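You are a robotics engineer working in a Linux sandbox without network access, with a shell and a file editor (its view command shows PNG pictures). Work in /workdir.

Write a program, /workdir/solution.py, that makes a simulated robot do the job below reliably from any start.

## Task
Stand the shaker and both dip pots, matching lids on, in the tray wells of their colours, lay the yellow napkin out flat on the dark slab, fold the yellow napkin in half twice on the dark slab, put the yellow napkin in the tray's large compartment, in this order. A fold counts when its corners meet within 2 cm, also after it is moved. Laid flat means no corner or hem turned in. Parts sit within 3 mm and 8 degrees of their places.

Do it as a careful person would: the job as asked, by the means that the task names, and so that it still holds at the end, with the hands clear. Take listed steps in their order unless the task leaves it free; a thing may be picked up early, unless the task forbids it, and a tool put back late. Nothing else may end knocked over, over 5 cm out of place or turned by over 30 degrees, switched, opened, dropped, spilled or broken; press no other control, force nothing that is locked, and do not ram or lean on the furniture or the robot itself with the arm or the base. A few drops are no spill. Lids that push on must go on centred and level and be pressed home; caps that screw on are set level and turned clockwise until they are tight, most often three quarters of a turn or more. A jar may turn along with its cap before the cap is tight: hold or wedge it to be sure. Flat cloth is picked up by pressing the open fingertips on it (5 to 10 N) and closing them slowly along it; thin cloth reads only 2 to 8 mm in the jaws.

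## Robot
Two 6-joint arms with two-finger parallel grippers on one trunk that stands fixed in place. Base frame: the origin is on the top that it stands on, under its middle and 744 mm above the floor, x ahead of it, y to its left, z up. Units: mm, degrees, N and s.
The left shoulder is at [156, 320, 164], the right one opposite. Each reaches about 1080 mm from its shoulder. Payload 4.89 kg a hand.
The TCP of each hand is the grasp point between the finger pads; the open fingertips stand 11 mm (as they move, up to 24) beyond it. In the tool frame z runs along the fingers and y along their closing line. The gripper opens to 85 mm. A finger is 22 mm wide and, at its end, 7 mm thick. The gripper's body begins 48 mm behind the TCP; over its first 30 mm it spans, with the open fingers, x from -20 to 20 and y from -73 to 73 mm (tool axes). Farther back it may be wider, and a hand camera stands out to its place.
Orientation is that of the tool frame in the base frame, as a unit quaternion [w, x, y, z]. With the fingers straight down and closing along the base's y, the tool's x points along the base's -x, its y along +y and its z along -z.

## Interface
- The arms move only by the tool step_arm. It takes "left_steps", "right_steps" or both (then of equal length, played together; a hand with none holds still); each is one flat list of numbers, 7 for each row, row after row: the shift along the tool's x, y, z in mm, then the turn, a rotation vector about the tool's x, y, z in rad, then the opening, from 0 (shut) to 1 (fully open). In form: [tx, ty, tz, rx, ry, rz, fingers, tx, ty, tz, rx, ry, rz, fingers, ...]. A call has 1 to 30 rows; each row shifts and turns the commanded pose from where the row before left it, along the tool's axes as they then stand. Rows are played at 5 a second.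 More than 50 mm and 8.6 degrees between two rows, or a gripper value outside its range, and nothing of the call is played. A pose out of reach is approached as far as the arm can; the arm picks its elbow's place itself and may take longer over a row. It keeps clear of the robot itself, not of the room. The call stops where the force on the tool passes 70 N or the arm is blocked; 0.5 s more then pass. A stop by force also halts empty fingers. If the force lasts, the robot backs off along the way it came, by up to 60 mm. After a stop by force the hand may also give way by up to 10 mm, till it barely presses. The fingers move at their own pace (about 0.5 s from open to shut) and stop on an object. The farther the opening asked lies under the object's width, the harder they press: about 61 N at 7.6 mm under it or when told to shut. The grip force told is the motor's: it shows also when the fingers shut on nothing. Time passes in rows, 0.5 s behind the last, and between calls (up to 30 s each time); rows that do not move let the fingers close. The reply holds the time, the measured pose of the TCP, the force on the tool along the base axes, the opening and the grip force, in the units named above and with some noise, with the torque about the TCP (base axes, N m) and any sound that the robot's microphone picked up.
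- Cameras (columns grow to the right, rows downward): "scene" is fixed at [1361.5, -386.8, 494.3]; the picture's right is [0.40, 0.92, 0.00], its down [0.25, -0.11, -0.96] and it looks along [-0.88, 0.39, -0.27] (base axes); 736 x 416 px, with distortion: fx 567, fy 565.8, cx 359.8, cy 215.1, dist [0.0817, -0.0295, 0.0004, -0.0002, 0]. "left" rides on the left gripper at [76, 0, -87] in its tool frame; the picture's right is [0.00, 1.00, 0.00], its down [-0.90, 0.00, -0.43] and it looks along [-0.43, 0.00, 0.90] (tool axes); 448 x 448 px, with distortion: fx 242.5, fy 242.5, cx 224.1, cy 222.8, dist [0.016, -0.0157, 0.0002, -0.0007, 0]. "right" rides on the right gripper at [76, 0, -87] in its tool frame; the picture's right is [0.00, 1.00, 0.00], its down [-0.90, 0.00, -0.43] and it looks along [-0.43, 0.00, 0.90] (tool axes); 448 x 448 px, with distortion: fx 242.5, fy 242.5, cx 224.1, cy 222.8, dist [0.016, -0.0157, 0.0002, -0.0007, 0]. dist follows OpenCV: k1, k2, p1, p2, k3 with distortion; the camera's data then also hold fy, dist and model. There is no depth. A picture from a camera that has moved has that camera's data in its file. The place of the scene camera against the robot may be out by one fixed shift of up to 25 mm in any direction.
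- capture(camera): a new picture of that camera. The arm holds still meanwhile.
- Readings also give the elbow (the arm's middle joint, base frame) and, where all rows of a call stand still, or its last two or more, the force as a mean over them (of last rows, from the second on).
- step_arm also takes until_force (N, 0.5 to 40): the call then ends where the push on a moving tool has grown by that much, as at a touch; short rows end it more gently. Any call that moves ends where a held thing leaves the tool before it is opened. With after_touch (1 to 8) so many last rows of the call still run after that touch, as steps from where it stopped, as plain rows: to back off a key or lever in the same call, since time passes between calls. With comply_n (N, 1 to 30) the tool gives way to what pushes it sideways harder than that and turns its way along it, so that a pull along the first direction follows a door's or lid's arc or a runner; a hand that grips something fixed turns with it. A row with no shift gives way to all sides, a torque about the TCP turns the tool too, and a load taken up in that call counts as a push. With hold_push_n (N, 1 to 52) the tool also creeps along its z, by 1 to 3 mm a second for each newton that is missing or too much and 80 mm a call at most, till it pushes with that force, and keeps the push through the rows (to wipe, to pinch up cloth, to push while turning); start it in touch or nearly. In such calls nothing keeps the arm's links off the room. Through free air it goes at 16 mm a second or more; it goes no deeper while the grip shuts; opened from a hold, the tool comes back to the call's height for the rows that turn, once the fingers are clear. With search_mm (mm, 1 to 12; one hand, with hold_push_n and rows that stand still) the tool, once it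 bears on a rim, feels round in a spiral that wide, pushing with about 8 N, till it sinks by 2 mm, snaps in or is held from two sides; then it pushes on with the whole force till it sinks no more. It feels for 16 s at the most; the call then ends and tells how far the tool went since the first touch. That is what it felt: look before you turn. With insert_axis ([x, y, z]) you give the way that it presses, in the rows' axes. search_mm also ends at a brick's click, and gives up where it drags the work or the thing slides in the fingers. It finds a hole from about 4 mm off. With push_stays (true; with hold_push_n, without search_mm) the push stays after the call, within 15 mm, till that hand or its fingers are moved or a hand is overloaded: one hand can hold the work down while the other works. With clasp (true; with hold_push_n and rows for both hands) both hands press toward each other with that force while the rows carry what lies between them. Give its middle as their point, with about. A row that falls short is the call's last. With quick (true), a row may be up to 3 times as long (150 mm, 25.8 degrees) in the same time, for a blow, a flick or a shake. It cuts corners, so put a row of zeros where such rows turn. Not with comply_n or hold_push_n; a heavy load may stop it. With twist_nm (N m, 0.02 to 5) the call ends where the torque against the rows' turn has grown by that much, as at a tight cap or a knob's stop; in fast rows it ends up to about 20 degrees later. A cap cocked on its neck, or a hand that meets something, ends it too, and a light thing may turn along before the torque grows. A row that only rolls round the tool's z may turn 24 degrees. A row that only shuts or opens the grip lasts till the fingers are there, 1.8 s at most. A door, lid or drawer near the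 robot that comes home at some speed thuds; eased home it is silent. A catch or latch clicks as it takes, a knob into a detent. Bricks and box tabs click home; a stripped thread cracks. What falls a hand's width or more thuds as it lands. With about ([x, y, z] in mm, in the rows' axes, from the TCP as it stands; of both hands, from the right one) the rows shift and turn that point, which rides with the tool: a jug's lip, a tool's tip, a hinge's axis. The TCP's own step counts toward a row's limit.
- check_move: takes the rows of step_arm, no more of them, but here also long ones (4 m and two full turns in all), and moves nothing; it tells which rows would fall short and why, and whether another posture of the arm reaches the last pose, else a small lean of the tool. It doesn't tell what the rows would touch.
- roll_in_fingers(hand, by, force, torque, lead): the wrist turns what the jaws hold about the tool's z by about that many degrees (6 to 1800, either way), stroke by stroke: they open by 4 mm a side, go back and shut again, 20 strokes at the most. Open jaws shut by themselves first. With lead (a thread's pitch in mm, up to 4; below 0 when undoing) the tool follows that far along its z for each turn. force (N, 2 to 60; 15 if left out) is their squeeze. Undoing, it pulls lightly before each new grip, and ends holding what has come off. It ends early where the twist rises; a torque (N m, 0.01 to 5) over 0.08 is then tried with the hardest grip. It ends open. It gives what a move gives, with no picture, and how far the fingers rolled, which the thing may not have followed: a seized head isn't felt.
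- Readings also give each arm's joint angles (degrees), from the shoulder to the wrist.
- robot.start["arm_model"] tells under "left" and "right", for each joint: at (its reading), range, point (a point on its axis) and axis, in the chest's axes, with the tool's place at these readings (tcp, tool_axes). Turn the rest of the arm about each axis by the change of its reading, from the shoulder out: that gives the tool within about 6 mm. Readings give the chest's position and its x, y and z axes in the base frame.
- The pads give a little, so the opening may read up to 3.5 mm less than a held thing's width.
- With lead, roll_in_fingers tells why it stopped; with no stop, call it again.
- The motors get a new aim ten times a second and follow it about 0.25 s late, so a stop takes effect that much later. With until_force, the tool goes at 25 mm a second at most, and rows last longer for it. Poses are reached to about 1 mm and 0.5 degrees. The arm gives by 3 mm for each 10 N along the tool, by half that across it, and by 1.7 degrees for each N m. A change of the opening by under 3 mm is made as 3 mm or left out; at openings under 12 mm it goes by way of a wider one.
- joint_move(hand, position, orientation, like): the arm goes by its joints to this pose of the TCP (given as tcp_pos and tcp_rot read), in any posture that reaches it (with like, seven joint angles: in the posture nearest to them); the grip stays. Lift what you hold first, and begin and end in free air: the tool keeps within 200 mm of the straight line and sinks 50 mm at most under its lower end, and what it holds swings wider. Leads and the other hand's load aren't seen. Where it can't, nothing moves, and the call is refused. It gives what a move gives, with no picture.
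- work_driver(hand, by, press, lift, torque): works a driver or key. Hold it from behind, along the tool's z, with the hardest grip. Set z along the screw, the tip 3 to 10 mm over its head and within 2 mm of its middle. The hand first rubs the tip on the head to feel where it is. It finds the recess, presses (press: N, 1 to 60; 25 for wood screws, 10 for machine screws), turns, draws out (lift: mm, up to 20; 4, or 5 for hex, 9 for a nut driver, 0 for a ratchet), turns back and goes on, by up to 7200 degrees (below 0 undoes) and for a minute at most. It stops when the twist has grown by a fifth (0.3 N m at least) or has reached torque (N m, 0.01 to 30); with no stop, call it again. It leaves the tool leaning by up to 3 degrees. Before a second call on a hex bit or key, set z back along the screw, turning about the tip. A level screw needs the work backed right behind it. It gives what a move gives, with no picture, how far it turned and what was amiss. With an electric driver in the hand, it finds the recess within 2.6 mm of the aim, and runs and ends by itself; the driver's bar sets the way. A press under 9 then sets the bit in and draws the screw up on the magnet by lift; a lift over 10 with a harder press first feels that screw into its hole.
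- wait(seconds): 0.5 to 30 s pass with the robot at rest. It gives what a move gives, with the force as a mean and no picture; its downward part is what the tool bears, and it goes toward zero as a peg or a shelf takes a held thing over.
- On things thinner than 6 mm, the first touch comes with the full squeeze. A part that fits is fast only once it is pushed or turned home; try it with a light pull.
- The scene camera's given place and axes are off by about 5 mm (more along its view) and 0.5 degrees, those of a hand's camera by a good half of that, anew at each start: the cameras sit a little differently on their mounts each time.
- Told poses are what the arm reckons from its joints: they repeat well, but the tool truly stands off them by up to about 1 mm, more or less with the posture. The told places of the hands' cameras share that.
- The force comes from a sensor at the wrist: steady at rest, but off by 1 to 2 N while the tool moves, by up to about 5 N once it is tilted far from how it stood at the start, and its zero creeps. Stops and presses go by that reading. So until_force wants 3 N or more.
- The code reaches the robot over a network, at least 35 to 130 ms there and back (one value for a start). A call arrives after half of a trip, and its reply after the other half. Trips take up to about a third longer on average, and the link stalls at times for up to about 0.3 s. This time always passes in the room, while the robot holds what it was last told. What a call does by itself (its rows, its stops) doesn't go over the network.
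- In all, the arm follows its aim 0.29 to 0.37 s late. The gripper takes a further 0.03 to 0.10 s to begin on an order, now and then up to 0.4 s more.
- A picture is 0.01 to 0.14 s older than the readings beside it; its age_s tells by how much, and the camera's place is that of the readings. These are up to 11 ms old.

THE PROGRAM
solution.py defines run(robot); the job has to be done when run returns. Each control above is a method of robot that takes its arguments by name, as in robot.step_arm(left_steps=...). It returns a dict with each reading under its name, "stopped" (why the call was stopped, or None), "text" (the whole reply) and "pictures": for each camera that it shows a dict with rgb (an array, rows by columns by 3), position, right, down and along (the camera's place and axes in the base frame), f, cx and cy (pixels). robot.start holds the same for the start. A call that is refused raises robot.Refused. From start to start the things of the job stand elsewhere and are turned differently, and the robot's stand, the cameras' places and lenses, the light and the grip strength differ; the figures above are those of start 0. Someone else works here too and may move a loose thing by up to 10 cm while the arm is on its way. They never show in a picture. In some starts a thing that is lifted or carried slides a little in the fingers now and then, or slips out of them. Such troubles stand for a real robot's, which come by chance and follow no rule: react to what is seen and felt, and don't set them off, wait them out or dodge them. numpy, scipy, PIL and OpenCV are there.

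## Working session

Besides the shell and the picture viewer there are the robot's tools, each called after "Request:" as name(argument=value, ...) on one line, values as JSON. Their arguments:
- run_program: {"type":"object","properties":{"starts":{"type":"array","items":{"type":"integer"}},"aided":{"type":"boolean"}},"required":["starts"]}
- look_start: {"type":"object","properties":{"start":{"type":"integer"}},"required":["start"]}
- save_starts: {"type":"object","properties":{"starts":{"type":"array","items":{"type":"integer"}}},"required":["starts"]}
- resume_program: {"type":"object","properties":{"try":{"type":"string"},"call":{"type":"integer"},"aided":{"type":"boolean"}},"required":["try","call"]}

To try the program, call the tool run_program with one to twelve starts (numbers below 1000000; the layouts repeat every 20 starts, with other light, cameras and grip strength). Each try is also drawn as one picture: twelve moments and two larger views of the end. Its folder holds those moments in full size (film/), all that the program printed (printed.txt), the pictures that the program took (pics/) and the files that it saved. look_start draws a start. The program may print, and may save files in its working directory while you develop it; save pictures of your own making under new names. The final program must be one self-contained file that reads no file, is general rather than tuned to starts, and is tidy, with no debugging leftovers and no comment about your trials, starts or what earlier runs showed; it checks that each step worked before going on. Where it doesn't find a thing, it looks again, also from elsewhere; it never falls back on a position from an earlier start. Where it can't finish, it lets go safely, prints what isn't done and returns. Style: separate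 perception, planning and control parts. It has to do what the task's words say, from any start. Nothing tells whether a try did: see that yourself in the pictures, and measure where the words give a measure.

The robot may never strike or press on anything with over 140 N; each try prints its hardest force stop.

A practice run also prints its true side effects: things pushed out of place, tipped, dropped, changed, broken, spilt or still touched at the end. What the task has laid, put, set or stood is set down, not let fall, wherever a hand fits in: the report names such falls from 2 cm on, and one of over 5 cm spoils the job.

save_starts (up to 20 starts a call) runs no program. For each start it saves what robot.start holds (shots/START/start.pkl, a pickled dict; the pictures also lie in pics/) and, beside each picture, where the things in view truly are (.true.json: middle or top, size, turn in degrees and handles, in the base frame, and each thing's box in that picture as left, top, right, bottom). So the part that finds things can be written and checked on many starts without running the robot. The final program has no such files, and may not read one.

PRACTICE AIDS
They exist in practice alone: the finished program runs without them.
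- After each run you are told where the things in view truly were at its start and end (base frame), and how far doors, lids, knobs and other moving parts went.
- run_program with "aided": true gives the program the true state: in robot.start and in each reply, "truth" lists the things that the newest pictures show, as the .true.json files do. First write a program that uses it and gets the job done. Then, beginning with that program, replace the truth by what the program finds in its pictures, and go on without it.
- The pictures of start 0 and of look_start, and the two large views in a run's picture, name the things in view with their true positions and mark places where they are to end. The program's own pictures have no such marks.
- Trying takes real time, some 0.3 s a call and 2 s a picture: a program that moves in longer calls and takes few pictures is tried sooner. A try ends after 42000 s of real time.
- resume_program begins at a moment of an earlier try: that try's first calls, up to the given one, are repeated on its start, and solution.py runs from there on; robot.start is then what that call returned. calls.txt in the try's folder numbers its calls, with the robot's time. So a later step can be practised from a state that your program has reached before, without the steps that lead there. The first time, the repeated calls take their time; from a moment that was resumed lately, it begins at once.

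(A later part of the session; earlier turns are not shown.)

```bash
cd /workdir && cat src/55_eyes.py src/60_rigid.py dev/harness.py dev/e21.py dev/mk.sh dev/sum.sh
```

```text
class Eyes:
    """Takes the hand cameras to where they are needed, and keeps the site up to date with what they show."""

    CALIBRATION_VIEWS = ((-90, 400, 17), (0, 430, 40), (90, 400, 17), (180, 330, 5))  # yaw, distance, tilt
    THINGS = (("red", "pot"), ("green", "pot"), ("red", "lid"), ("green", "lid"), ("grey", "shaker"))

    def __init__(self, arms):
        self.arms, self.planner, self.site = arms, arms.planner, arms.planner.site
        self.mounts = {hand: np.zeros(6) for hand in HANDS}
        self.whites = {hand: 1.0 for hand in HANDS}
        self.overviews = []

    def view(self, hand):
        own, other = (arm_shape(side, self.arms.joints(side))[1] for side in (hand, OTHER[hand]))
        return View(self.arms.picture(hand), self.mounts[hand], self.whites[hand], joined(part(own, ARM), other, TRUNK))

    def aim_at(self, target, distance, hands=None, yaws=range(0, 360, 20), tilts=(17, 32, 2)):
        """Brings a camera to look at a place, from above if it can. Returns its hand, or None."""
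        hands = hands or (HANDS if target[1] > 150 else HANDS[::-1])
        for tilt, hand, _ in itertools.product(tilts, hands, range(2)):
            pose = self.planner.view_pose(hand, np.asarray(target, float), distance, self.arms.joints(hand), yaws, tilt)
            if pose is not None:
                try:
                    self.arms.travel(hand, pose)
                    return hand
                except NoWay:
                    continue
        return None

    def look(self, target, distance, **how):
        """A view of a place, in a list that is empty if no camera gets there."""
        hand = self.aim_at(target, distance, **how)
        return [self.view(hand)] if hand else []

    def _assume_wall(self, normal):
        """Till the table's end has been seen, the room is taken to end where the left arm does."""
        links = arm_shape("left", self.arms.joints("left"))[1]
        self.site.wall = normal, (np.maximum(links.starts @ normal, links.ends @ normal) + links.radii).max() + 18

    def find_bearings(self):
        """Finds the slab, and by its edges the table's height and how the cameras truly sit."""
        self._assume_wall(np.array([0.0, 1.0, 0.0]))
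        slab = next(filter(None, (find_slab(view) for side in (-40, 140, -200) for view in self.look((320, side, 0), 520))), None)
        if slab is None:
            raise Trouble("the dark slab isn't to be seen")
        self._assume_wall(slab.axes()[:, 1])
        pictures = [(hand, self.arms.picture(hand)) for hand in HANDS[::-1] for yaw, distance, tilt in self.CALIBRATION_VIEWS
                    if self.aim_at(slab.centre, distance, [hand], MIRROR[hand][1] * (yaw + np.arange(-40, 41, 20)), (tilt, 17))]
        self.site.slab, self.mounts = calibrate(pictures, slab)
        self.site.level = self.site.slab.centre[2]
        for hand in HANDS:
            views = [View(picture, self.mounts[hand]) for side, picture in pictures if side == hand]
            self.whites[hand] = table_white(views, self.site.slab) if views else 1.0

    def survey(self):
        """Looks over the whole table, each time from other places, and finds its end and the tray."""
        slab, self.overviews = self.site.slab, []
        for ahead, left in ((0, 430), (-200, 130), (20, -130), (-200, -350), (60, -450)):
            target = slab.centre + slab.axes() @ at_height((ahead, left) + self.planner.random.uniform(-30, 30, 2), 0)
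            self.overviews += self.look(target, 500)
        self.site.wall = find_wall(self.overviews, slab) or self.site.wall
        tray = find_tray(self.overviews, self.site.grid())
        if tray is None:
            raise Trouble("the tray isn't to be seen")
        close = [measure_tray(view, tray) for view in self.look(tray.wells["grey"].foot, 290)]
        self.site.tray = next(filter(None, close), tray)

    def find_things(self, known):
        """Finds all things but the known ones in the last survey, and makes sure of each from close by."""
        self.site.things, grid = dict(known), self.site.grid()
        for key in self.THINGS:
            if key not in known:
                guesses = likely_things(self.overviews, grid, self.site.free_room(grid) < 20, *key, self.site.tray.scale)
                found = next(filter(None, (self.confirm(guess._replace(foot=self.site.ground(guess.foot))) for guess in guesses)), None)
                if found:
                    self.site.things[key] = found

    def confirm(self, thing):
        return next((measure_thing(view, thing) for view in self.look(thing.circle(), 270)), None)


# ======================================================================================
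# The job: shaker, pots and lids
# ======================================================================================

class Setting:
    """Stands the shaker and the pots in their wells and puts the lids on."""

    ORDER = (("grey", "shaker"), ("red", "pot"), ("green", "pot"), ("red", "lid"), ("green", "lid"))
    TRIES = 5

    def __init__(self, eyes):
        self.eyes, self.arms, self.planner, self.site = eyes, eyes.arms, eyes.planner, eyes.site
        self.seated = []

    def run(self):
        """Returns the things that are not in their places."""
        stale = True
        for key in self.ORDER:
            for _ in range(self.TRIES):
                if key in self.seated or key[1] == "lid" and (key[0], "pot") not in self.seated:
                    break
                try:
                    if stale:
                        self.take_stock()
                    self.bring(key)
                    stale = False
                except Trouble as trouble:
                    print("%s %s: %s" % (*key, trouble))
                    self.arms.let_go()
                    stale = True
        return [key for key in self.ORDER if key not in self.seated]

    def take_stock(self):
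        self.eyes.survey()
        self.site.things = {}
        for key in self.seated:
            self.site.things[key] = Thing(*key, self.holder(key).seat(), self.site.tray.scale)
        self.eyes.find_things(self.site.things)

    def holder(self, key):
        """The well that a thing goes into, or the pot that a lid goes onto."""
        colour, kind = key
        return self.site.things[colour, "pot"] if kind == "lid" else self.site.tray.wells[colour]

    def bring(self, key):
        if key not in self.site.things:
            raise Trouble("it isn't to be seen")
        holder = self.holder(key)
        plan = self.plan(self.site.things[key], holder.seat())
        if plan is None:
            self.pass_over(self.site.things[key], holder.seat())
            plan = self.plan(self.site.things[key], holder.seat())
        if plan is None:
            raise Trouble("no arm reaches both it and its place")
        for _ in range(3):
            if self.carry(self.site.things[key], holder.seat(), *plan, holder):
                self.seated.append(key)
                return
            holder = self.holder(key)
            plan = plan[0], plan[2], plan[2]
        raise Trouble("it doesn't go home")

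    def plan(self, thing, foot):
        return self.planner.transfer(thing, foot, {hand: self.arms.joints(hand) for hand in HANDS})

    def pass_over(self, thing, goal):
        """Stands a thing on a bare part of the slab, where the other arm can take it."""
        for view in self.eyes.look(self.site.slab.centre, 480):
            for spot in bare_spots(view, self.site):
                plan = self.plan(thing, spot)
                if plan and self.plan(thing._replace(foot=spot), goal):
                    return self.carry(thing, spot, *plan)
        raise Trouble("there is no place to pass it from arm to arm")

    def carry(self, thing, foot, hand, take_rot, put_rot, holder=None):
        """Takes a thing to a place, or into its holder there. Returns whether it is seen and felt to sit right."""
        thing = self.take(hand, thing, take_rot)
        try:
            self.hover(hand, thing._replace(foot=foot), put_rot)
            if holder:
                foot = self.measure(hand, holder).seat()
        except Trouble:
            if self.holds(hand, thing):
                self.hover(hand, thing, take_rot)
                self.put(hand, thing, take_rot, feel=False)
            raise
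        thing = thing._replace(foot=foot)
        proud = self.put(hand, thing, put_rot, feel=holder is not None)
        self.site.things[thing.key] = self.measure(hand, thing)
        off = span(self.site.things[thing.key].foot, foot)
        print("put", thing.key, hand, round(proud, 1), round(off, 1))
        return off < (3.0 if proud < 3 else 1.5)

    def hover(self, hand, thing, rot):
        line = grip_line(thing, rot, self.site.level)
        self.arms.travel(hand, line[0], then=line[1:])

    def measure(self, hand, thing):
        seen = measure_thing(self.eyes.view(hand), thing)
        if seen is None:
            raise Trouble("the %s %s isn't where it should be" % thing.key)
        return seen

    def holds(self, hand, thing):
        return abs(self.arms.width(hand) - thing.shape.width + 1) < 5

    def take(self, hand, thing, rot):
        """Looks at a thing once more, grips it and lifts it. Returns it as it stood."""
        self.hover(hand, thing, rot)
        thing = self.measure(hand, thing)
        look, over, near, hold = grip_line(thing, rot, self.site.level)
        wide = min(thing.shape.width + GRIP_MARGIN, FULL_OPENING)
        self.arms.move({hand: (over, wide)}, {hand: near}, step=30)
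        met = self.arms.glide({hand: hold}, step=5, until_force=6)
        if not met:
            self.arms.grip({hand: thing.shape.width - 10})
        if met or not self.holds(hand, thing):
            self.arms.grip({hand: wide})
            self.arms.move({hand: near}, {hand: over}, {hand: look})
            raise Trouble("the fingers didn't get round it")
        self.arms.move({hand: near}, step=13)
        self.arms.move({hand: over}, {hand: look}, step=35)
        return thing

    def put(self, hand, thing, rot, feel):
        """Sets the held thing down on its foot's place and lets go. Returns how much too high it came to rest."""
        look, over, near, hold = grip_line(thing, rot, self.site.level)
        if not self.holds(hand, thing):
            raise Trouble("it slipped out of the fingers")
        self.arms.move({hand: over}, {hand: near}, step=30)
        self.arms.glide({hand: shifted(hold, -4 * UP)}, step=3, until_force=4)
        if feel and self.arms.pose(hand).pos[2] - hold.pos[2] > 2:
            self.arms.feel_home(hand, 10)
        proud = self.arms.pose(hand).pos[2] - hold.pos[2]
        self.arms.grip({hand: thing.shape.width + 16})
        self.arms.move({hand: shifted(self.arms.aim[hand], 26 * UP)}, {hand: over}, {hand: (look, FULL_OPENING)}, {hand: look}, {hand: look}, step=30)
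        return proud

# ---------------- dev harness ----------------
import os, pickle, time, traceback, builtins
def print(*a):
    with open('log.txt','a') as f: f.write(' '.join(str(x) for x in a)+'\n')
def startno(): return int(os.getcwd().split('start')[-1].split('_')[0]) if 'start' in os.getcwd() else 0
def runno(): return int(os.path.basename(os.getcwd()).split('_')[0])
def things(r):
    t=r.get('truth') or []
    return {x['name']:x for x in (t if isinstance(t,list) else t['things'])}
class Proxy:
    def __init__(s,r):
        s._r=r; s.start=r.start; s.Refused=r.Refused; s.n=0; s.truth=things(r.start); s.npic=0; s.last=r.start
    def __getattr__(s,name):
        f=getattr(s._r,name)
        def call(**kw):
            r=f(**kw); s.n+=1
            if name=='check_move':
                if 'every row' not in r['text']: print('   check',r['text'][:200])
                return r
            s.truth.update(things(r)); s.fresh=things(r)
            if name=='capture':
                s.npic+=1
                pickle.dump({'pic':r['pictures'][kw['camera']],'truth':things(r),'cam':kw['camera'],'read':{k:v for k,v in s.last.items() if k not in('pictures','truth','text')}},open('cap%03d.pk'%s.npic,'wb'))
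                print('  #%d cap%03d %s'%(s.n,s.npic,kw['camera']))
            else:
                s.last=r
                hs=[h for h in HANDS if h+'_steps' in kw] or HANDS
                print('  #%d t%.1f'%(s.n,r['time']),name[:4],*['%s %s F%s w%.1f g%.0f'%(h[0].upper(),r[h+'_tcp_pos'],r[h+'_ft_force'],r[h+'_width'],r[h+'_grip_force']) for h in hs],(r['stopped'] or '')[:110], r.get('sound') or '')
            return r
        return call
def save(n,im): cv2.imwrite(n+'.png',im[...,::-1])
def run(robot):
    t0=time.time()
    try: main(Proxy(robot))
    except Exception:
        print(traceback.format_exc()); builtins.print('EXC',traceback.format_exc()[-300:])
    print('real',round(time.time()-t0))
def report_rigid(robot):
    T=robot.truth
    if 'bamboo tasting tray' not in T: return
    tr=T['bamboo tasting tray']; sc=tr['size'][1]/322; A=turn(UP,tr['yaw']); z=tr['foot_top_z'][0]
    print('RIGID',*['%.1f/z%d/t%d'%(span(T[n]['centre'],T[n[:-4]]['centre'] if 'lid' in n else tr['centre']+A@[k*74.5,114.4,0]*sc),T[n]['foot_top_z'][0]-z,T[n]['tilt']) for n,k in(('pepper shaker',0),('salsa pot',-1),('guacamole pot',1),('salsa pot lid',-1),('guacamole pot lid',1)) if n in T])
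def main(robot):
    eyes=Eyes(Arms(robot,Planner(Site()))); eyes.find_bearings(); print('left over',Setting(eyes).run())
    eyes.look(eyes.site.tray.wells['grey'].foot,290)
    report_rigid(robot)
#!/bin/bash
# usage: dev/mk.sh files...   builds solution.py from src (all but 90_run) + harness + files
cd /workdir; cat $(ls src/*.py | grep -v 90_) dev/harness.py "$@" > solution.py; python3 -m py_compile solution.py
#!/bin/bash
# dev/sum.sh RUN : short log + montage of t*.png per start (one row each)
cd /workdir; for d in runs/$1_*; do echo "== $d"; grep -vE "^  #|^    |^  File|^Traceback|^   check" $d/log.txt | sed -E 's/\[\[.*\]\] top/top/; s/pinch /P /; s/[(),{}]//g; s/'"'"'//g; s/\[[- 0-9.]*\] \[[- 0-9.]*\] ([0-9.]+ [0-9.]+)$/\1/' | tr '\n' '|' | cut -c1-${2:-1500}; echo; done
python3 - $1 ${3:-0.42} <<'P'
import sys,glob,cv2,numpy as np,os
sc=float(sys.argv[2]); rows=[]
for d in sorted(glob.glob(f'runs/{sys.argv[1]}_*')):
    r=[]
    for f in sorted(glob.glob(d+'/t*.png'),key=os.path.getmtime):
        if f.endswith('t0.png'): continue
        i=cv2.resize(cv2.imread(f),None,fx=sc,fy=sc,interpolation=cv2.INTER_AREA); cv2.putText(i,d.split('start')[-1]+' '+os.path.basename(f)[:-4],(2,12),0,0.4,(255,255,0)); r.append(i)
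    n=int(1900/(480*sc))
    for k in range(0,len(r),n): rows.append(np.hstack(r[k:k+n]))
w=max(r.shape[1] for r in rows); cv2.imwrite('/tmp/m.png',np.vstack([np.pad(r,((0,0),(0,w-r.shape[1]),(0,0))) for r in rows]))
P
```

```bash
cd /workdir && cat dev/mock.py && cat dev/data.py && ls runs | tail -20
```

```text
"""kinematic mock: python3 dev/mock.py START [resume_cap.pk] -> runs solution.py in /tmp/mock/000_startS, pictures faked from a flat ortho texture"""
import sys,os,pickle,json,numpy as np,runpy,cv2,glob
from scipy.spatial.transform import Rotation as Rot
S=int(sys.argv[1]); st=pickle.load(open(f'/workdir/shots/{S%20}/start.pkl','rb')); T={}
for c in('scene','left','right'): T.update({t['name']:t for t in json.load(open(f'/workdir/shots/{S%20}/pics/000_{c}.true.json'))['things']})
tex=st['pictures']['scene']
if len(sys.argv)>2:
    d=pickle.load(open(sys.argv[2],'rb')); st.update(d['read']); T.update(d['truth']); tex=d['pic']
st['truth']=list(T.values()); z0=T['salsa pot']['foot_top_z'][0] if 'salsa pot' in T else -5
sl=T.get('dark slab',{'top':[316,68,z0],'yaw':-94,'name':'dark slab'}); T['dark slab']=sl; st['truth']=list(T.values()); WN=-np.array([np.cos(np.radians(sl['yaw'])),np.sin(np.radians(sl['yaw'])),0]); WD=WN@sl['top']+635
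G=runpy.run_path('/workdir/solution.py')
class R:
    class Refused(Exception): pass
    def __init__(s):
        s.start=st; s.t=0; s.P={h:(np.array(st[h+'_tcp_pos']),Rot.from_quat(np.roll(st[h+'_tcp_rot'],-1)).as_matrix()) for h in('left','right')}; s.w={h:st[h+'_width'] for h in s.P}; s.minroom=999
    def rep(s,stopped=None):
        r={'time':s.t,'stopped':stopped,'text':'every row is in reach','truth':st['truth']}
        for h,(p,M) in s.P.items():
            q=G['arm_joints'](h,G['Pose'](p,M))
            r.update({h+'_tcp_pos':p.round(1).tolist(),h+'_tcp_rot':np.roll(Rot.from_matrix(M).as_quat(),1).tolist(),h+'_ft_force':[0,0,0],h+'_width':max(s.w[h],1.8),h+'_grip_force':0 if s.w[h]>5 else 30,h+'_joint angles':np.insert(q,2,0).tolist()})
        return r
    def step_arm(s,left_steps=None,right_steps=None,**kw):
        A={h:np.reshape(v,(-1,7)) for h,v in(('left',left_steps),('right',right_steps)) if v is not None}; n=len(list(A.values())[0]); assert 1<=n<=30 and all(len(v)==n for v in A.values())
        for i in range(n):
            for h,v in A.items():
                r=v[i]; assert np.linalg.norm(r[:3])<=50 and np.degrees(np.linalg.norm(r[3:6]))<=8.6 and 0<=r[6]<=1,r
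                p,M=s.P[h]; s.P[h]=(p+M@r[:3],M@Rot.from_rotvec(r[3:6]).as_matrix()); s.w[h]=r[6]*85
                if s.P[h][0][2]+G['tip_reach'](s.w[h])*M[2,2]<z0-4 and 'until_force' not in kw: print('LOW',h,s.t,s.P[h][0])
            q={h:G['arm_joints'](h,G['Pose'](*s.P[h])) for h in s.P}
            for h in A:
                o=G['OTHER'][h]; L=G['arm_shape'](h,q[h],s.w[h])[1]; room=np.nan_to_num(min(G['own_room'](q[h],L),G['mutual_room'](L,G['arm_shape'](o,q[o],s.w[o])[1]),WD-(np.maximum(L.starts@WN,L.ends@WN)+L.radii)[2:].max()),nan=-999)
                if room<min(0,s.minroom-5): s.minroom=room; print('ROOM',round(float(room)),h,round(s.t,1),s.P[h][0].round(),q[h].round())
            s.t+=.2
            if 'until_force' in kw and min(s.P[h][0][2] for h in A)<z0+24: return s.rep('force changed')
        s.t+=.6; s.minroom=999; return s.rep()
    def wait(s,seconds): s.t+=seconds; return s.rep()
    def check_move(s,**kw): return s.rep()
    def capture(s,camera):
        pic=dict(st['pictures'][camera])
        if camera!='scene':
            p,M=s.P[camera]; pic.update(position=p+M@[76,0,-87],right=M[:,1],down=M@[-.9026,0,-.4305],along=M@[-.4305,0,.9026])
            v,u=np.mgrid[:448,:448]; d=pic['along']+((u-pic['cx'])/pic['f'])[...,None]*pic['right']+((v-pic['cy'])/pic['f'])[...,None]*pic['down']
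            X=pic['position']+d*((z0-pic['position'][2])/np.minimum(d[...,2],-1e-3))[...,None]-tex['position']; z=X@tex['along']
            pic['rgb']=cv2.remap(np.asarray(tex['rgb']),(X@tex['right']/z*tex['f']+tex['cx']).astype('f'),(X@tex['down']/z*tex['f']+tex['cy']).astype('f'),1)
        return dict(s.rep(),pictures={camera:pic})
d=f'/tmp/mock/000_start{S}'; os.makedirs(d,exist_ok=True); os.chdir(d)
for f in glob.glob('*'): os.remove(f)
r=R(); G['run'](r); print('mock done',S,round(r.t))
import pickle,glob,re,numpy as np,cv2,sys,os
def caps(d):
    tags={int(m[1]):m[2] for m in re.finditer(r'^tag (\d+) (.*)$',open(d+'/log.txt').read(),re.M)}
    out=[]
    for f in sorted(glob.glob(d+'/cap*.pk')):
        c=pickle.load(open(f,'rb')); c['n']=int(f[-6:-3]); c['tag']=tags.get(c['n'],''); out.append(c)
    return out
def src():
    G={}; exec(compile(''.join(open(f).read() for f in sorted(glob.glob('/workdir/src/*.py'))),'src','exec'),G); return G
def mont(ims,cols,out='/tmp/m.png',sc=1):
    ims=[cv2.resize(np.ascontiguousarray(i),None,fx=sc,fy=sc,interpolation=cv2.INTER_AREA if sc<1 else cv2.INTER_CUBIC) for i in ims]
    h=max(i.shape[0] for i in ims); w=max(i.shape[1] for i in ims)
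    ims=[np.pad(i,((0,h-i.shape[0]),(0,w-i.shape[1]),(0,0))) for i in ims]; ims+=[ims[0]*0]*(-len(ims)%cols)
    cv2.imwrite(out,np.vstack([np.hstack(ims[k:k+cols]) for k in range(0,len(ims),cols)])[...,::-1])
def label(im,t):
    im=np.ascontiguousarray(im).copy(); cv2.putText(im,str(t),(3,16),0,0.55,(0,255,255),1); return im
if __name__=='__main__':
    C=caps(sys.argv[1]); sel=eval(sys.argv[4]) if len(sys.argv)>4 else range(999)
    mont([label(c['pic']['rgb'],'%d %s %s'%(c['n'],c['cam'][0],c['tag'])) for c in C if c['n'] in sel],int(sys.argv[2]),sc=float(sys.argv[3]))
def views(d,G,cal=None):
    cal=cal or pickle.load(open('/workdir/dev/cal.pk','rb'))[d]; s=G['Square'](*cal[:3]); m=cal[3]; C=caps(d); T={}
    W={h:G['table_white']([G['View'](c['pic'],m[h]) for c in C if c['cam']==h and c['tag']=='cal'],s) for h in m}
    for c in C:
        T.update(c['truth']); h=c['cam']; p=c['pic']
        if 'left_joint angles' in c['read']:
            L={k:G['arm_shape'](k,np.delete(c['read'][k+'_joint angles'],2))[1] for k in m}; parts=[G['part'](L[h],G['ARM']),L[G['OTHER'][h]]]
        else:
            R=np.stack([p['right'],p['down'],p['along']],-1)@np.array([[0,1,0],[-.9026,0,-.4305],[-.4305,0,.9026]])
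            parts=[G['part'](G['arm_shape'](h,G['arm_joints'](h,G['Pose'](p['position']-R@[76,0,-87],R)))[1],G['ARM'])]
        c['v']=G['View'](p,m[h],W[h],G['joined'](*parts,G['TRUNK']))
    return s,C,T
013_start29
013_start5
013_start53
013_start78
014_start5
015_start53
016_start5
017_start78
018_start0
018_start10
018_start11
018_start12
018_start14
018_start16
018_start19
018_start2
018_start3
018_start6
018_start7
018_start8
```

```bash
cd /workdir && cat dev/cl.py
```

```text
# cloth experiment helpers
def project(pic,P):
    d=np.asarray(P,float)-pic['position']
    z=d@pic['along']; x=d@pic['right']/z; y=d@pic['down']/z
    k1,k2,p1,p2,k3=pic['dist']; r2=np.minimum(x*x+y*y,2.2); g=1+k1*r2+k2*r2*r2
    u=x*g+2*p1*x*y+p2*(r2+2*x*x); v=y*g+p1*(r2+2*y*y)+2*p2*x*y
    return np.stack([np.where(z>1,u*pic['f']+pic['cx'],-1e4),np.where(z>1,v*pic['fy']+pic['cy'],-1e4)],-1)
def ortho(pic,c,z,half=240,res=1.0):
    a=np.arange(-half,half,res)
    X,Y=np.meshgrid(c[0]+a,c[1]+a,indexing='ij')
    uv=project(pic,np.stack([X,Y,np.full_like(X,z)],-1)).astype(np.float32)
    return cv2.remap(np.asarray(pic['rgb']),uv[...,0],uv[...,1],cv2.INTER_LINEAR)
class X:
    def __init__(s,robot,S=None):
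        s.r=robot; s.a=Arms(robot)
        t=robot.truth.get('dark slab'); s.S=np.array(t['top'] if S is None else S,float); s.z=s.S[2]
    def park(s,h): return Pose(np.array([420,400*(1 if h=='left' else -1),300.]),tool_rot(0))
    def top(s,name):
        a=s.a
        a.move({h:shifted(a.aim[h],[0,0,max(0,120-a.aim[h].pos[2])]) for h in HANDS})
        a.move({'left':(s.park('left'),85),'right':(Pose(np.array([s.S[0]+60,s.S[1],380]),tool_rot(0,20)),85)})
        pic=a.picture('right'); im=ortho(pic,s.S,s.z); t=s.r.truth['yellow napkin']; C=np.array(t['own_corners'])
        s.im=im.copy()
        for c in C: cv2.circle(im,(int(c[1]-s.S[1]+240),int(c[0]-s.S[0]+240)),3,(255,0,0),1)
        save(name,im); print(name,C.tolist(),'top',t['top_z'],'open',t['lies_open'],{k:v for k,v in t.items() if k not in('name','centre','corners','own_corners','top_z','lies_open','box')})
        return C[:,:2]
    def mask(s):
        im=cv2.GaussianBlur(s.im,(0,0),1).astype(float); y=((im[...,0]+im[...,1])/2-im[...,2])/(im.sum(-1)/3+10)
        lab,n=ndimage.label(y>0.45); return ndimage.binary_fill_holes(lab==1+np.argmax(np.bincount(lab[80:-80,80:-80].ravel())[1:]))
    def contour(s):
        c=max(cv2.findContours(s.mask().astype(np.uint8),cv2.RETR_EXTERNAL,cv2.CHAIN_APPROX_NONE)[0],key=len)[:,0,::-1]
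        return c+s.S[:2]-240.
    def at(s,xy,up,rot,w=0):
        drop=11*abs(rot[2,0])+(w/2+7)*abs(rot[2,1])
        return Pose(at_height(xy,s.z+up+drop)-tip_reach(w)*rot[:,2],rot)
    def pinch(s,G,w0=38,f=5,tag='',up=7):
        a=s.a
        a.move({h:(s.at(xy,45,R,w0),w0) for h,(xy,R) in G.items()},{h:s.at(xy,up,R,w0) for h,(xy,R) in G.items()},step=30)
        for h in G: a.touch(h,up+6)
        Z=[round(float(a.pose(h).pos[2]-s.at(*G[h][:1],0,G[h][1],w0).pos[2]),1) for h in G]
        P={h:shifted(a.aim[h],[0,0,-f*0.36]) for h in G}
        a.play({h:[(P[h],w0)]*2+[(shifted(P[h],-P[h].rot[:,2]*(tip_reach(0)-tip_reach(w0))*t),0) for t in(.9,1)] for h in G}); F=[round(float(a.force(h)[2]),1) for h in G]
        a.move({h:shifted(a.aim[h],[0,0,12]) for h in G})
        print('pinch',tag,[(h[0],a.width(h),a.readings[h+'_grip_force']) for h in G],F,Z)
        return [a.width(h) for h in G]
    def taut(s,most=40):
        a=s.a; v=unit((a.aim['left'].pos-a.aim['right'].pos)*[1,1,0]); d0=span(a.aim['left'].pos,a.aim['right'].pos)
        st=a.glide({'left':shifted(a.aim['left'],v*most/2),'right':shifted(a.aim['right'],-v*most/2)},step=2,until_force=3)
        print('taut',round(d0),round(span(a.aim['left'].pos,a.aim['right'].pos)),bool(st),a.force('left'),a.force('right'),a.width('left'),a.width('right'))
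        tip=lambda h:a.aim[h].pos+23.7*a.aim[h].rot[:,2]
        return span(tip('left'),tip('right'))-6
    def inside(s,P):
        m=s.mask(); i=np.clip(np.round(np.asarray(P)-s.S[:2]+240).astype(int),0,479); return m[i[...,0],i[...,1]]
    def yaws(s,h,stations,other=None):
        """best of the two hand turns for a list of (xy, up, yaw)"""
        best=[]
        for flip in(0,180):
            q=arm_joints(h,stack([s.at(xy,up,tool_rot(y+flip)) for xy,up,y in stations]))
            best.append((arm_room(h,q,38).min()-1000*(abs(np.diff(q[:,5])).max(initial=0)>170)-0.2*abs(q[0,5]),flip))
        return max(best)[1]
    def turn_to(s,G):
        """joint-space transit"""
        a=s.a; Q={h:(a.joints(h),arm_joints(h,P)) for h,P in G.items()}
        n=int(max(abs(q1-q0).max() for q0,q1 in Q.values())/3.5)+2
        paths={}
        for h,(q0,q1) in Q.items():
            P=arm_shape(h,np.linspace(q0,q1,n+1)[1:])[0]; paths[h]=[Pose(p,r) for p,r in zip(*P)]
        idx=list(range(1,n,2))+[n-1]
        a.move(*[{h:paths[h][i] for h in G} for i in idx],step=49)
def refpts(C):
    a=np.array([353+276j,160-44j]); q=C[[1,3],0]+1j*C[[1,3],1]; r=(q[1]-q[0])/(a[1]-a[0]); r/=abs(r)
    f=lambda z:(lambda w:np.array([w.real,w.imag]))(q[0]+r*(z-a[0]))
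    return f(179+260j),f(365+160j)
def lay(x,pos,rot,d,travel,hang,end_up=4,shallow=70,dip=30,lean=0,end_lean=0,step=20):
    """pos: end xy per hand; d: direction of travel"""
    a=x.a
    def st(back,up,l):
        for ls in sorted(itertools.product(np.arange(l,-11,-5),repeat=len(pos)),key=lambda v:-sum(v)):
            out={h:x.at(pos[h]-d*back,up,leaned(rot[h],d,ll)) for h,ll in zip(pos,ls)}
            ok=True
            for dz in(0,100):
                q={h:arm_joints(h,shifted(out[h],[0,0,dz]-out[h].rot[:,2]*dz*.3)) if h in pos else a.joints(h) for h in HANDS}
                ok=ok and all(arm_room(h,q[h],14,arm_shape(OTHER[h],q[OTHER[h]],14)[1])>3 for h in pos)
            if ok: break
        if l: print('lean',[int(v) for v in ls])
        return out
    a.move(st(travel,hang+20,lean),step=30); a.wait(1); a.picture('scene')
    a.move(st(travel-10,hang+2,lean),st(travel-10-shallow,hang-dip,lean),st(25,22,end_lean),st(0,end_up,end_lean),step=step)
def unpinch(x,pos,R,d,f=3,w=38,drag=28):
    a=x.a
    if f:
        for h in pos: a.touch(h,10)
        a.play({h:[(a.aim[h],0)]*3+[(shifted(a.aim[h],np.append(d*drag*t,0)),w) for t in np.arange(1,7)/6] for h in pos},hold_push_n=f)
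    else: a.grip({h:w for h in pos})
    a.move({h:shifted(a.aim[h],[0,0,40]) for h in pos},step=20)
def flatten1(x,side=320):
    a=x.a; C=x.top('t0'); F2,F0=refpts(C); S=x.S[:2]
    ur=unit(F2-C[2]); c=left_of(ur); pr=C[2]+c*(10+19)+ur*18
    u=unit(F2-C[1]); pl=C[1]+u*15+left_of(u)*27
    D=side-33-30
    yl=bearing(u); yr=bearing(ur); dl=wrap(270-bearing(u)); dr=wrap(90-bearing(ur))
    el=S+[-115,D/2]; er=S+[-115,-D/2]
    yl+=x.yaws('left',[(pl,0,yl),(S+[0,D/2],300,yl+dl),(el,0,yl+dl)]); yr+=x.yaws('right',[(pr,0,yr),(S+[0,-D/2],300,yr+dr),(er,0,yr+dr)])
    x.turn_to({'right':x.at(pr,120,tool_rot(yr))})
    if not 0.6<x.pinch({'right':(pr,tool_rot(yr))},tag='c2')[0]<2.6: raise Trouble('c2')
    p2=F2+unit(C[3]-F2)*80; Rr=leaned(tool_rot(yr+dr),unit(p2-pl),15)
    a.move({'right':x.at(pr,35,tool_rot(yr))},{'right':x.at(p2,55,Rr)},step=25)
    x.turn_to({'left':x.at(pl,120,tool_rot(yl))}); a.picture('left'); c1=np.array(x.r.truth['yellow napkin']['own_corners'][1][:2]); pl=pl+c1-C[1]
    if x.pinch({'left':(pl,tool_rot(yl))},tag='c1')[0]<0.6: raise Trouble('c1')
    a.move({'left':x.at(pl,150,tool_rot(yl)),'right':x.at(p2,150,Rr)},step=30)
    R={'left':tool_rot(yl+dl),'right':tool_rot(yr+dr)}
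    a.move({'left':x.at(S+[60,D/2],340,R['left']),'right':x.at(S+[60,-D/2],340,R['right'])},step=30)
    D=x.taut(60); end={'left':S+[-105,D/2],'right':S+[-105,-D/2]}; d=np.array([-1.,0])
    lay(x,end,R,d,330,side-46)
    unpinch(x,end,R,d,f=0)
def relay(x,sg,name,f=3,**kw):
    a=x.a; S=x.S[:2]; Q=fitquad(x.contour())
    if 'mock' in os.getcwd(): Q=S+np.array([[160,160],[160,-160],[-160,160],[-160,-160.]])
    hem=Q[np.argsort(-sg*Q[:,0])[:2]]; cl,cr=hem[np.argsort(-hem[:,1])]
    v=unit(cl-cr); d=sg*np.array([v[1],-v[0]]); pos={}
    for h,c,i in(('left',cl,-v),('right',cr,v)):
        opts=sorted(itertools.product(range(0,50,2),repeat=2),key=lambda o:o[0]+o[1])
        for o in opts:
            p=c+i*(14+o[0])-d*(27+o[1])
            if 'mock' in os.getcwd() or x.inside([p+i*j+d*k for j in(-12,12) for k in(-26,25)]).all(): break
        pos[h]=p; print('offset',h,o)
    y=bearing(v); D=span(*pos.values()); e=np.array([sg,0.]); mid=S+[15+sg*115,0]
    Y={h:x.yaws(h,[(pos[h],0,y),(mid+[0,k*D/2],0,90)]) for h,k in(('left',1),('right',-1))}
    x.turn_to({h:x.at(pos[h],120,tool_rot(y+Y[h])) for h in pos})
    if min(x.pinch({h:(pos[h],tool_rot(y+Y[h])) for h in pos},tag=name))<0.6:
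        a.grip({h:38 for h in pos}); x.top(name); return
    R={h:tool_rot(90+Y[h]) for h in pos}
    a.move({h:x.at(mid-e*80+[0,k*D/2],200,R[h]) for h,k in(('left',1),('right',-1))},step=30)
    D=x.taut(60); end={h:mid+[0,k*D/2] for h,k in(('left',1),('right',-1))}
    lay(x,end,R,e,310,275,lean=20 if sg>0 else 0,**kw)
    unpinch(x,end,R,e,f=f); x.top(name)
def stretch(x,name,f=3,inset=32,out=34):
    a=x.a; Q=fitquad(x.contour())
    if 'mock' in os.getcwd(): Q=x.S[:2]+np.array([[160,160],[160,-160],[-160,-160],[-160,160.]])
    for i in(0,1):
        pair=Q[[i,i+2]]; cl,cr=pair[np.argsort(-pair[:,1])]; v=unit(cl-cr); G={}
        for h,c,o in(('left',cl,v),('right',cr,-v)):
            p=c-o*inset
            for _ in range(20):
                if x.inside([p+o*10+left_of(o)*k for k in(-9,9)]).all() or 'mock' in os.getcwd(): break
                p=p-o*3
            y=bearing(o)+90; G[h]=(p,tool_rot(y+x.yaws(h,[(p,0,y)])),o)
        x.turn_to({h:x.at(p,100,R) for h,(p,R,o) in G.items()})
        a.move({h:(x.at(p,6,R),0) for h,(p,R,o) in G.items()},step=30)
        for h in G: a.touch(h,12)
        a.play({h:[(a.aim[h],0)]*3+[(shifted(a.aim[h],np.append(o*out*t,0)),0) for t in np.arange(1,9)/8] for h,(p,R,o) in G.items()},hold_push_n=f)
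        a.move({h:shifted(a.aim[h],[0,0,100]) for h in G})
    x.top(name)
def meet(x):
    C=np.array(x.r.truth['yellow napkin']['own_corners']); print('dist',{(i,j):int(np.linalg.norm(C[i]-C[j])) for i in range(4) for j in range(i) if np.linalg.norm(C[i]-C[j])<100})
def let_go(x,hands,d):
    a=x.a; a.grip({h:14 for h in hands}); a.move({h:shifted(a.aim[h],-30*a.aim[h].rot[:,2]) for h in hands},{h:shifted(a.aim[h],-30*a.aim[h].rot[:,2]+[0,0,40]) for h in hands},step=12)
def fold1(x,name,swing=75,end_lean=35,**kw):
    a=x.a; S=x.S[:2]; Q=fitquad(x.contour())
    if 'mock' in os.getcwd(): Q=x.S[:2]+np.array([[160,160],[160,-160],[-160,-160],[-160,160.]])
    M=(Q+np.roll(Q,1,0))/2; ml,mr=M[np.argmax(M[:,1])],M[np.argmin(M[:,1])]; v=unit(ml-mr); y=bearing(v); print('sides',np.linalg.norm(Q-np.roll(Q,1,0),axis=1).round())
    pos={'left':ml-v*14,'right':mr+v*14}; D=span(*pos.values()); c=S+[25,0]; v2=heading(90-swing); d=left_of(v2)
    K={'left':1,'right':-1}; Y={h:x.yaws(h,[(pos[h],0,y),(c+v2*K[h]*D/2,0,90-swing)]) for h in pos}
    x.turn_to({h:x.at(pos[h],120,tool_rot(y+Y[h])) for h in pos})
    if min(x.pinch({h:(pos[h],tool_rot(y+Y[h])) for h in pos},tag=name))<0.6: raise Trouble('fold1 pinch')
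    a.move({h:x.at(pos[h],180,tool_rot(y+Y[h])) for h in pos},step=20); D=x.taut(30)
    m=(ml+mr)/2
    a.move(*[{h:x.at(m+(c-m)*t+heading(y+(90-swing-y)*t)*K[h]*D/2,180,tool_rot(y+(90-swing-y)*t+Y[h])) for h in pos} for t in np.arange(1,13)/12])
    end={h:c+d*85+v2*K[h]*D/2 for h in pos}
    lay(x,end,{h:tool_rot(90-swing+Y[h]) for h in pos},d,210,141,end_up=6,shallow=60,end_lean=end_lean,step=12,**kw)
    let_go(x,pos,d); x.top(name); meet(x)
def fold2(x,name,variants,end_lean=35):
    a=x.a; S=x.S[:2]
    for n,(inset,w0,f) in enumerate(variants):
        Q=fitquad(x.contour()); C=np.array(x.r.truth['yellow napkin']['own_corners'])[:,:2]
        if 'mock' in os.getcwd(): Q=x.S[:2]+np.array([[160,80],[160,-80],[-160,-80],[-160,80.]])
        M=(Q+np.roll(Q,1,0))/2; L=np.linalg.norm(Q-np.roll(Q,1,0),axis=1); M=M[np.argsort(-L)[:2]]; ml,mr=M[np.argsort(-M[:,1])]; v=unit(ml-mr); y=bearing(v)
        op='left' if span(C.mean(0),ml)<span(C.mean(0),mr) else 'right'; K={'left':1,'right':-1}
        pos={'left':ml-v*(inset if op=='left' else 22),'right':mr+v*(inset if op=='right' else 22)}
        def rot(h,y): return tool_rot(y+(180 if h=='left' else 0),0 if h==op else -25)
        x.turn_to({h:x.at(pos[h]+v*K[h]*60,100,rot(h,y)) for h in pos})
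        w=x.pinch({op:(pos[op],rot(op,y))},w0,f,tag=name+str((op,inset,w0,f)))[0]
        if w>2.5 or 'mock' in os.getcwd(): break
        a.move({op:x.at(pos[op],5,rot(op,y))}); unpinch(x,{op:0},None,v*0,f=3,w=w0,drag=0); x.top(name+'_%d'%n)
    else: raise Trouble('no two layers')
    o=OTHER[op]; x.pinch({o:(pos[o],rot(o,y))},w0,5,tag='closed side')
    a.move({h:x.at(pos[h],180,rot(h,y)) for h in pos},step=20); D=x.taut(20); d=-left_of(v); c=(ml+mr)/2
    end={h:c+d*70+v*K[h]*D/2 for h in pos}
    lay(x,end,{h:rot(h,y) for h in pos},d,210,160-w0/2,end_up=7,shallow=60,end_lean=end_lean,step=12)
    let_go(x,pos,d); x.top(name); meet(x); return d
def carry(x,name,d,w0=44,edge=-5,f=5,end_lean=35):
    a=x.a; S=x.S[:2]; Q=fitquad(x.contour()); M=(Q+np.roll(Q,1,0))/2; i=np.argmax(M@d); d=unit(M[i]-M.mean(0)); p=M[i]-d*(edge+w0/2)
    if 'mock' in os.getcwd(): p=S
    y=bearing(d)+90; y+=x.yaws('left',[(p,0,y)]); R=tool_rot(y); a.move({'right':x.park('right')})
    x.turn_to({'left':x.at(p,100,R)}); x.pinch({'left':(p,R)},w0,f,tag=name+str((w0,edge,f)),up=14)
    a.move({'left':x.at(p,100,R)},step=20)
    lay(x,{'left':S+d*70},{'left':R},d,200,160-w0/2,end_up=7,shallow=50,end_lean=end_lean,step=12)
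    let_go(x,['left'],d); x.top(name); meet(x)
def fitquad(P):
    """rough: min area rect then edge lines"""
    box=cv2.boxPoints(cv2.minAreaRect(P.astype(np.float32))).astype(float); 
    if np.cross(np.append(box[1]-box[0],0),np.append(box[2]-box[1],0))[2]<0: box=box[::-1]
    for it in range(3):
        L=[]
        for i in range(4):
            p,q=box[i],box[(i+1)%4]; u=unit(q-p); l=np.linalg.norm(q-p); t=(P-p)@u; n=(P-p)@left_of(u)
            sel=(t>0.08*l)&(t<0.92*l)&(abs(n)<[45,15,8][it])
            vx,vy,x0,y0=cv2.fitLine(P[sel].astype(np.float32),cv2.DIST_L1,0,.01,.01).ravel(); L.append((np.array([x0,y0]),np.array([vx,vy])))
        box=np.array([L[i][0]+L[i][1]*np.linalg.solve(np.c_[L[i][1],-L[i-1][1]],L[i-1][0]-L[i][0])[0] for i in range(4)])
    return box
```

```bash
cd /workdir && dev/mk.sh dev/e21.py && time python3 dev/mock.py 0; tail -30 /tmp/mock/000_start0/log.txt | cut -c1-200
```

```text
EXC File "/workdir/solution.py", line 1158, in run
    try: main(Proxy(robot))
         ~~~~^^^^^^^^^^^^^^
  File "/workdir/solution.py", line 1169, in main
    eyes.look(eyes.site.tray.wells['grey'].foot,290)
              ^^^^^^^^^^^^^^^^^^^^
AttributeError: 'NoneType' object has no attribute 'wells'

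mock done 0 284
  #186 cap078 right
  #187 t265.8 step R [-12.3, -320.5, 390.1] F[0, 0, 0] w85.0 g0  
  #188 cap079 right
green pot: the tray isn't to be seen
  #189 t266.8 step L [155.5, 254.9, 390.1] F[0, 0, 0] w85.0 g0 R [-12.3, -320.5, 390.1] F[0, 0, 0] w85.0 g0  
  #190 t267.8 step L [155.5, 254.9, 390.1] F[0, 0, 0] w85.0 g0 R [-12.3, -320.5, 390.1] F[0, 0, 0] w85.0 g0  
  #191 t270.4 step L [463.2, 402.3, 390.2] F[0, 0, 0] w85.0 g0  
  #192 cap080 left
  #193 t273.2 step L [136.3, 271.8, 390.1] F[0, 0, 0] w85.0 g0  
  #194 cap081 left
  #195 t275.8 step R [148.6, -12.9, 390.1] F[0, 0, 0] w85.0 g0  
  #196 cap082 right
  #197 t278.6 step R [-106.9, -129.3, 390.2] F[0, 0, 0] w85.0 g0  
  #198 cap083 right
  #199 t281.8 step R [-2.4, -311.8, 390.1] F[0, 0, 0] w85.0 g0  
  #200 cap084 right
green pot: the tray isn't to be seen
  #201 t282.8 step L [136.3, 271.8, 390.1] F[0, 0, 0] w85.0 g0 R [-2.4, -311.8, 390.1] F[0, 0, 0] w85.0 g0  
  #202 t283.8 step L [136.3, 271.8, 390.1] F[0, 0, 0] w85.0 g0 R [-2.4, -311.8, 390.1] F[0, 0, 0] w85.0 g0  
left over [('grey', 'shaker'), ('red', 'pot'), ('green', 'pot'), ('red', 'lid'), ('green', 'lid')]
Traceback (most recent call last):
  File "/workdir/solution.py", line 1158, in run
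    try: main(Proxy(robot))
         ~~~~^^^^^^^^^^^^^^
  File "/workdir/solution.py", line 1169, in main
    eyes.look(eyes.site.tray.wells['grey'].foot,290)
              ^^^^^^^^^^^^^^^^^^^^
AttributeError: 'NoneType' object has no attribute 'wells'

real 30
real	0m30.124s
user	0m29.727s
sys	0m1.388s
```

Request:
run_program(starts=[5,0,10], aided=true)

```text
start 5: the program ran to its end; ended at 353 s after 174 calls; force stops 0; side effects: none; picture: runs/019_start5/film.png
truly, at the start (base frame, mm): bamboo tasting tray middle [463.0, 421.0, 4.0], turned 165.0 degrees; salsa pot middle [7.0, -131.0, 16.0], turned -96.0 degrees; salsa pot lid middle [219.0, -428.0, 8.0], turned 159.0 degrees; guacamole pot middle [333.0, -335.0, 16.0], turned -44.0 degrees; guacamole pot lid middle [149.0, -209.0, 8.0], turned 102.0 degrees; pepper shaker middle [407.0, -252.0, 25.0], turned 47.0 degrees; yellow napkin middle [297.0, 36.0, -1.0], its own corners [[315.0, 137.0, -5.0], [452.0, 169.0, -6.0], [372.0, 81.0, -4.0], [227.0, -129.0, -5.0]], 43% lying open; dark slab top [318.0, 6.0, -6.0], turned -100.0 degrees; tray's large compartment top [475.0, 466.0, 0.0], turned 165.0 degrees
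truly, at the end (base frame, mm): bamboo tasting tray middle [475.0, 421.0, 4.0], turned 162.0 degrees; salsa pot middle [514.0, 282.0, 22.0], turned -117.0 degrees; salsa pot lid middle [513.0, 282.0, 50.0], turned -131.0 degrees; guacamole pot middle [361.0, 329.0, 22.0], turned 34.0 degrees; guacamole pot lid middle [360.0, 328.0, 50.0], turned -177.0 degrees; pepper shaker middle [438.0, 305.0, 31.0], turned 95.0 degrees; yellow napkin middle [297.0, 36.0, -1.0], its own corners [[315.0, 137.0, -5.0], [452.0, 169.0, -6.0], [372.0, 81.0, -4.0], [227.0, -129.0, -5.0]], 43% lying open; dark slab top [318.0, 6.0, -6.0], turned -100.0 degrees; tray's large compartment top [489.0, 464.0, 0.0], turned 162.0 degrees; wooden rolling pin middle [-90.0, -773.0, 173.0], turned -92.0 degrees; fork middle [-167.0, -1049.0, 165.0], turned 168.0 degrees

start 0: the program ran to its end; ended at 736 s after 342 calls; force stops 0; side effects: none; picture: runs/019_start0/film.png
truly, at the start (base frame, mm): bamboo tasting tray middle [371.0, 497.0, 5.0], turned -59.0 degrees; salsa pot middle [-82.0, -144.0, 16.0], turned 50.0 degrees; salsa pot lid middle [80.0, -99.0, 8.0], turned -134.0 degrees; guacamole pot middle [105.0, -299.0, 16.0], turned -128.0 degrees; guacamole pot lid middle [194.0, -242.0, 8.0], turned -53.0 degrees; pepper shaker middle [-87.0, 60.0, 24.0], turned -142.0 degrees; yellow napkin middle [242.0, 128.0, 1.0], its own corners [[304.0, 209.0, -3.0], [441.0, 174.0, -4.0], [328.0, 133.0, -2.0], [105.0, 13.0, -3.0]], 43% lying open; dark slab top [222.0, 125.0, -4.0], turned -122.0 degrees; tray's large compartment top [335.0, 476.0, 1.0], turned -59.0 degrees
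truly, at the end (base frame, mm): bamboo tasting tray middle [371.0, 497.0, 5.0], turned -59.0 degrees; salsa pot middle [430.0, 617.0, 21.0], turned 70.0 degrees; salsa pot lid middle [80.0, -100.0, 8.0], turned -134.0 degrees; guacamole pot middle [105.0, -299.0, 16.0], turned -128.0 degrees; guacamole pot lid middle [194.0, -242.0, 8.0], turned -53.0 degrees; pepper shaker middle [467.0, 553.0, 30.0], turned 18.0 degrees; yellow napkin middle [242.0, 128.0, 1.0], its own corners [[304.0, 209.0, -3.0], [441.0, 174.0, -4.0], [328.0, 133.0, -2.0], [105.0, 13.0, -3.0]], 43% lying open; dark slab top [222.0, 125.0, -4.0], turned -122.0 degrees; tray's large compartment top [335.0, 476.0, 1.0], turned -59.0 degrees

start 10: the program ran to its end; ended at 401 s after 215 calls; force stops 0; side effects: none; picture: runs/019_start10/film.png
truly, at the start (base frame, mm): bamboo tasting tray middle [306.0, 363.0, 6.0], turned -110.0 degrees; salsa pot middle [396.0, -259.0, 17.0], turned 119.0 degrees; salsa pot lid middle [184.0, -294.0, 10.0], turned 80.0 degrees; guacamole pot middle [274.0, -501.0, 17.0], turned -17.0 degrees; guacamole pot lid middle [94.0, -301.0, 10.0], turned 21.0 degrees; pepper shaker middle [197.0, -217.0, 25.0], turned -144.0 degrees; yellow napkin middle [241.0, 12.0, 2.0], its own corners [[254.0, 113.0, -2.0], [391.0, 150.0, -3.0], [313.0, 59.0, 0.0], [179.0, -157.0, -2.0]], 43% lying open; dark slab top [268.0, 3.0, -3.0], turned -99.0 degrees; tray's large compartment top [266.0, 377.0, 3.0], turned -110.0 degrees
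truly, at the end (base frame, mm): bamboo tasting tray middle [306.0, 362.0, 6.0], turned -110.0 degrees; salsa pot middle [435.0, 391.0, 23.0], turned 160.0 degrees; salsa pot lid middle [435.0, 392.0, 49.0], turned 171.0 degrees; guacamole pot middle [384.0, 255.0, 23.0], turned -17.0 degrees; guacamole pot lid middle [97.0, -302.0, 10.0], turned 21.0 degrees; pepper shaker middle [410.0, 325.0, 31.0], turned -74.0 degrees; yellow napkin middle [241.0, 12.0, 2.0], its own corners [[254.0, 113.0, -2.0], [391.0, 150.0, -3.0], [313.0, 59.0, 0.0], [179.0, -157.0, -2.0]], 43% lying open; dark slab top [268.0, 3.0, -3.0], turned -99.0 degrees; tray's large compartment top [266.0, 377.0, 3.0], turned -110.0 degrees
```

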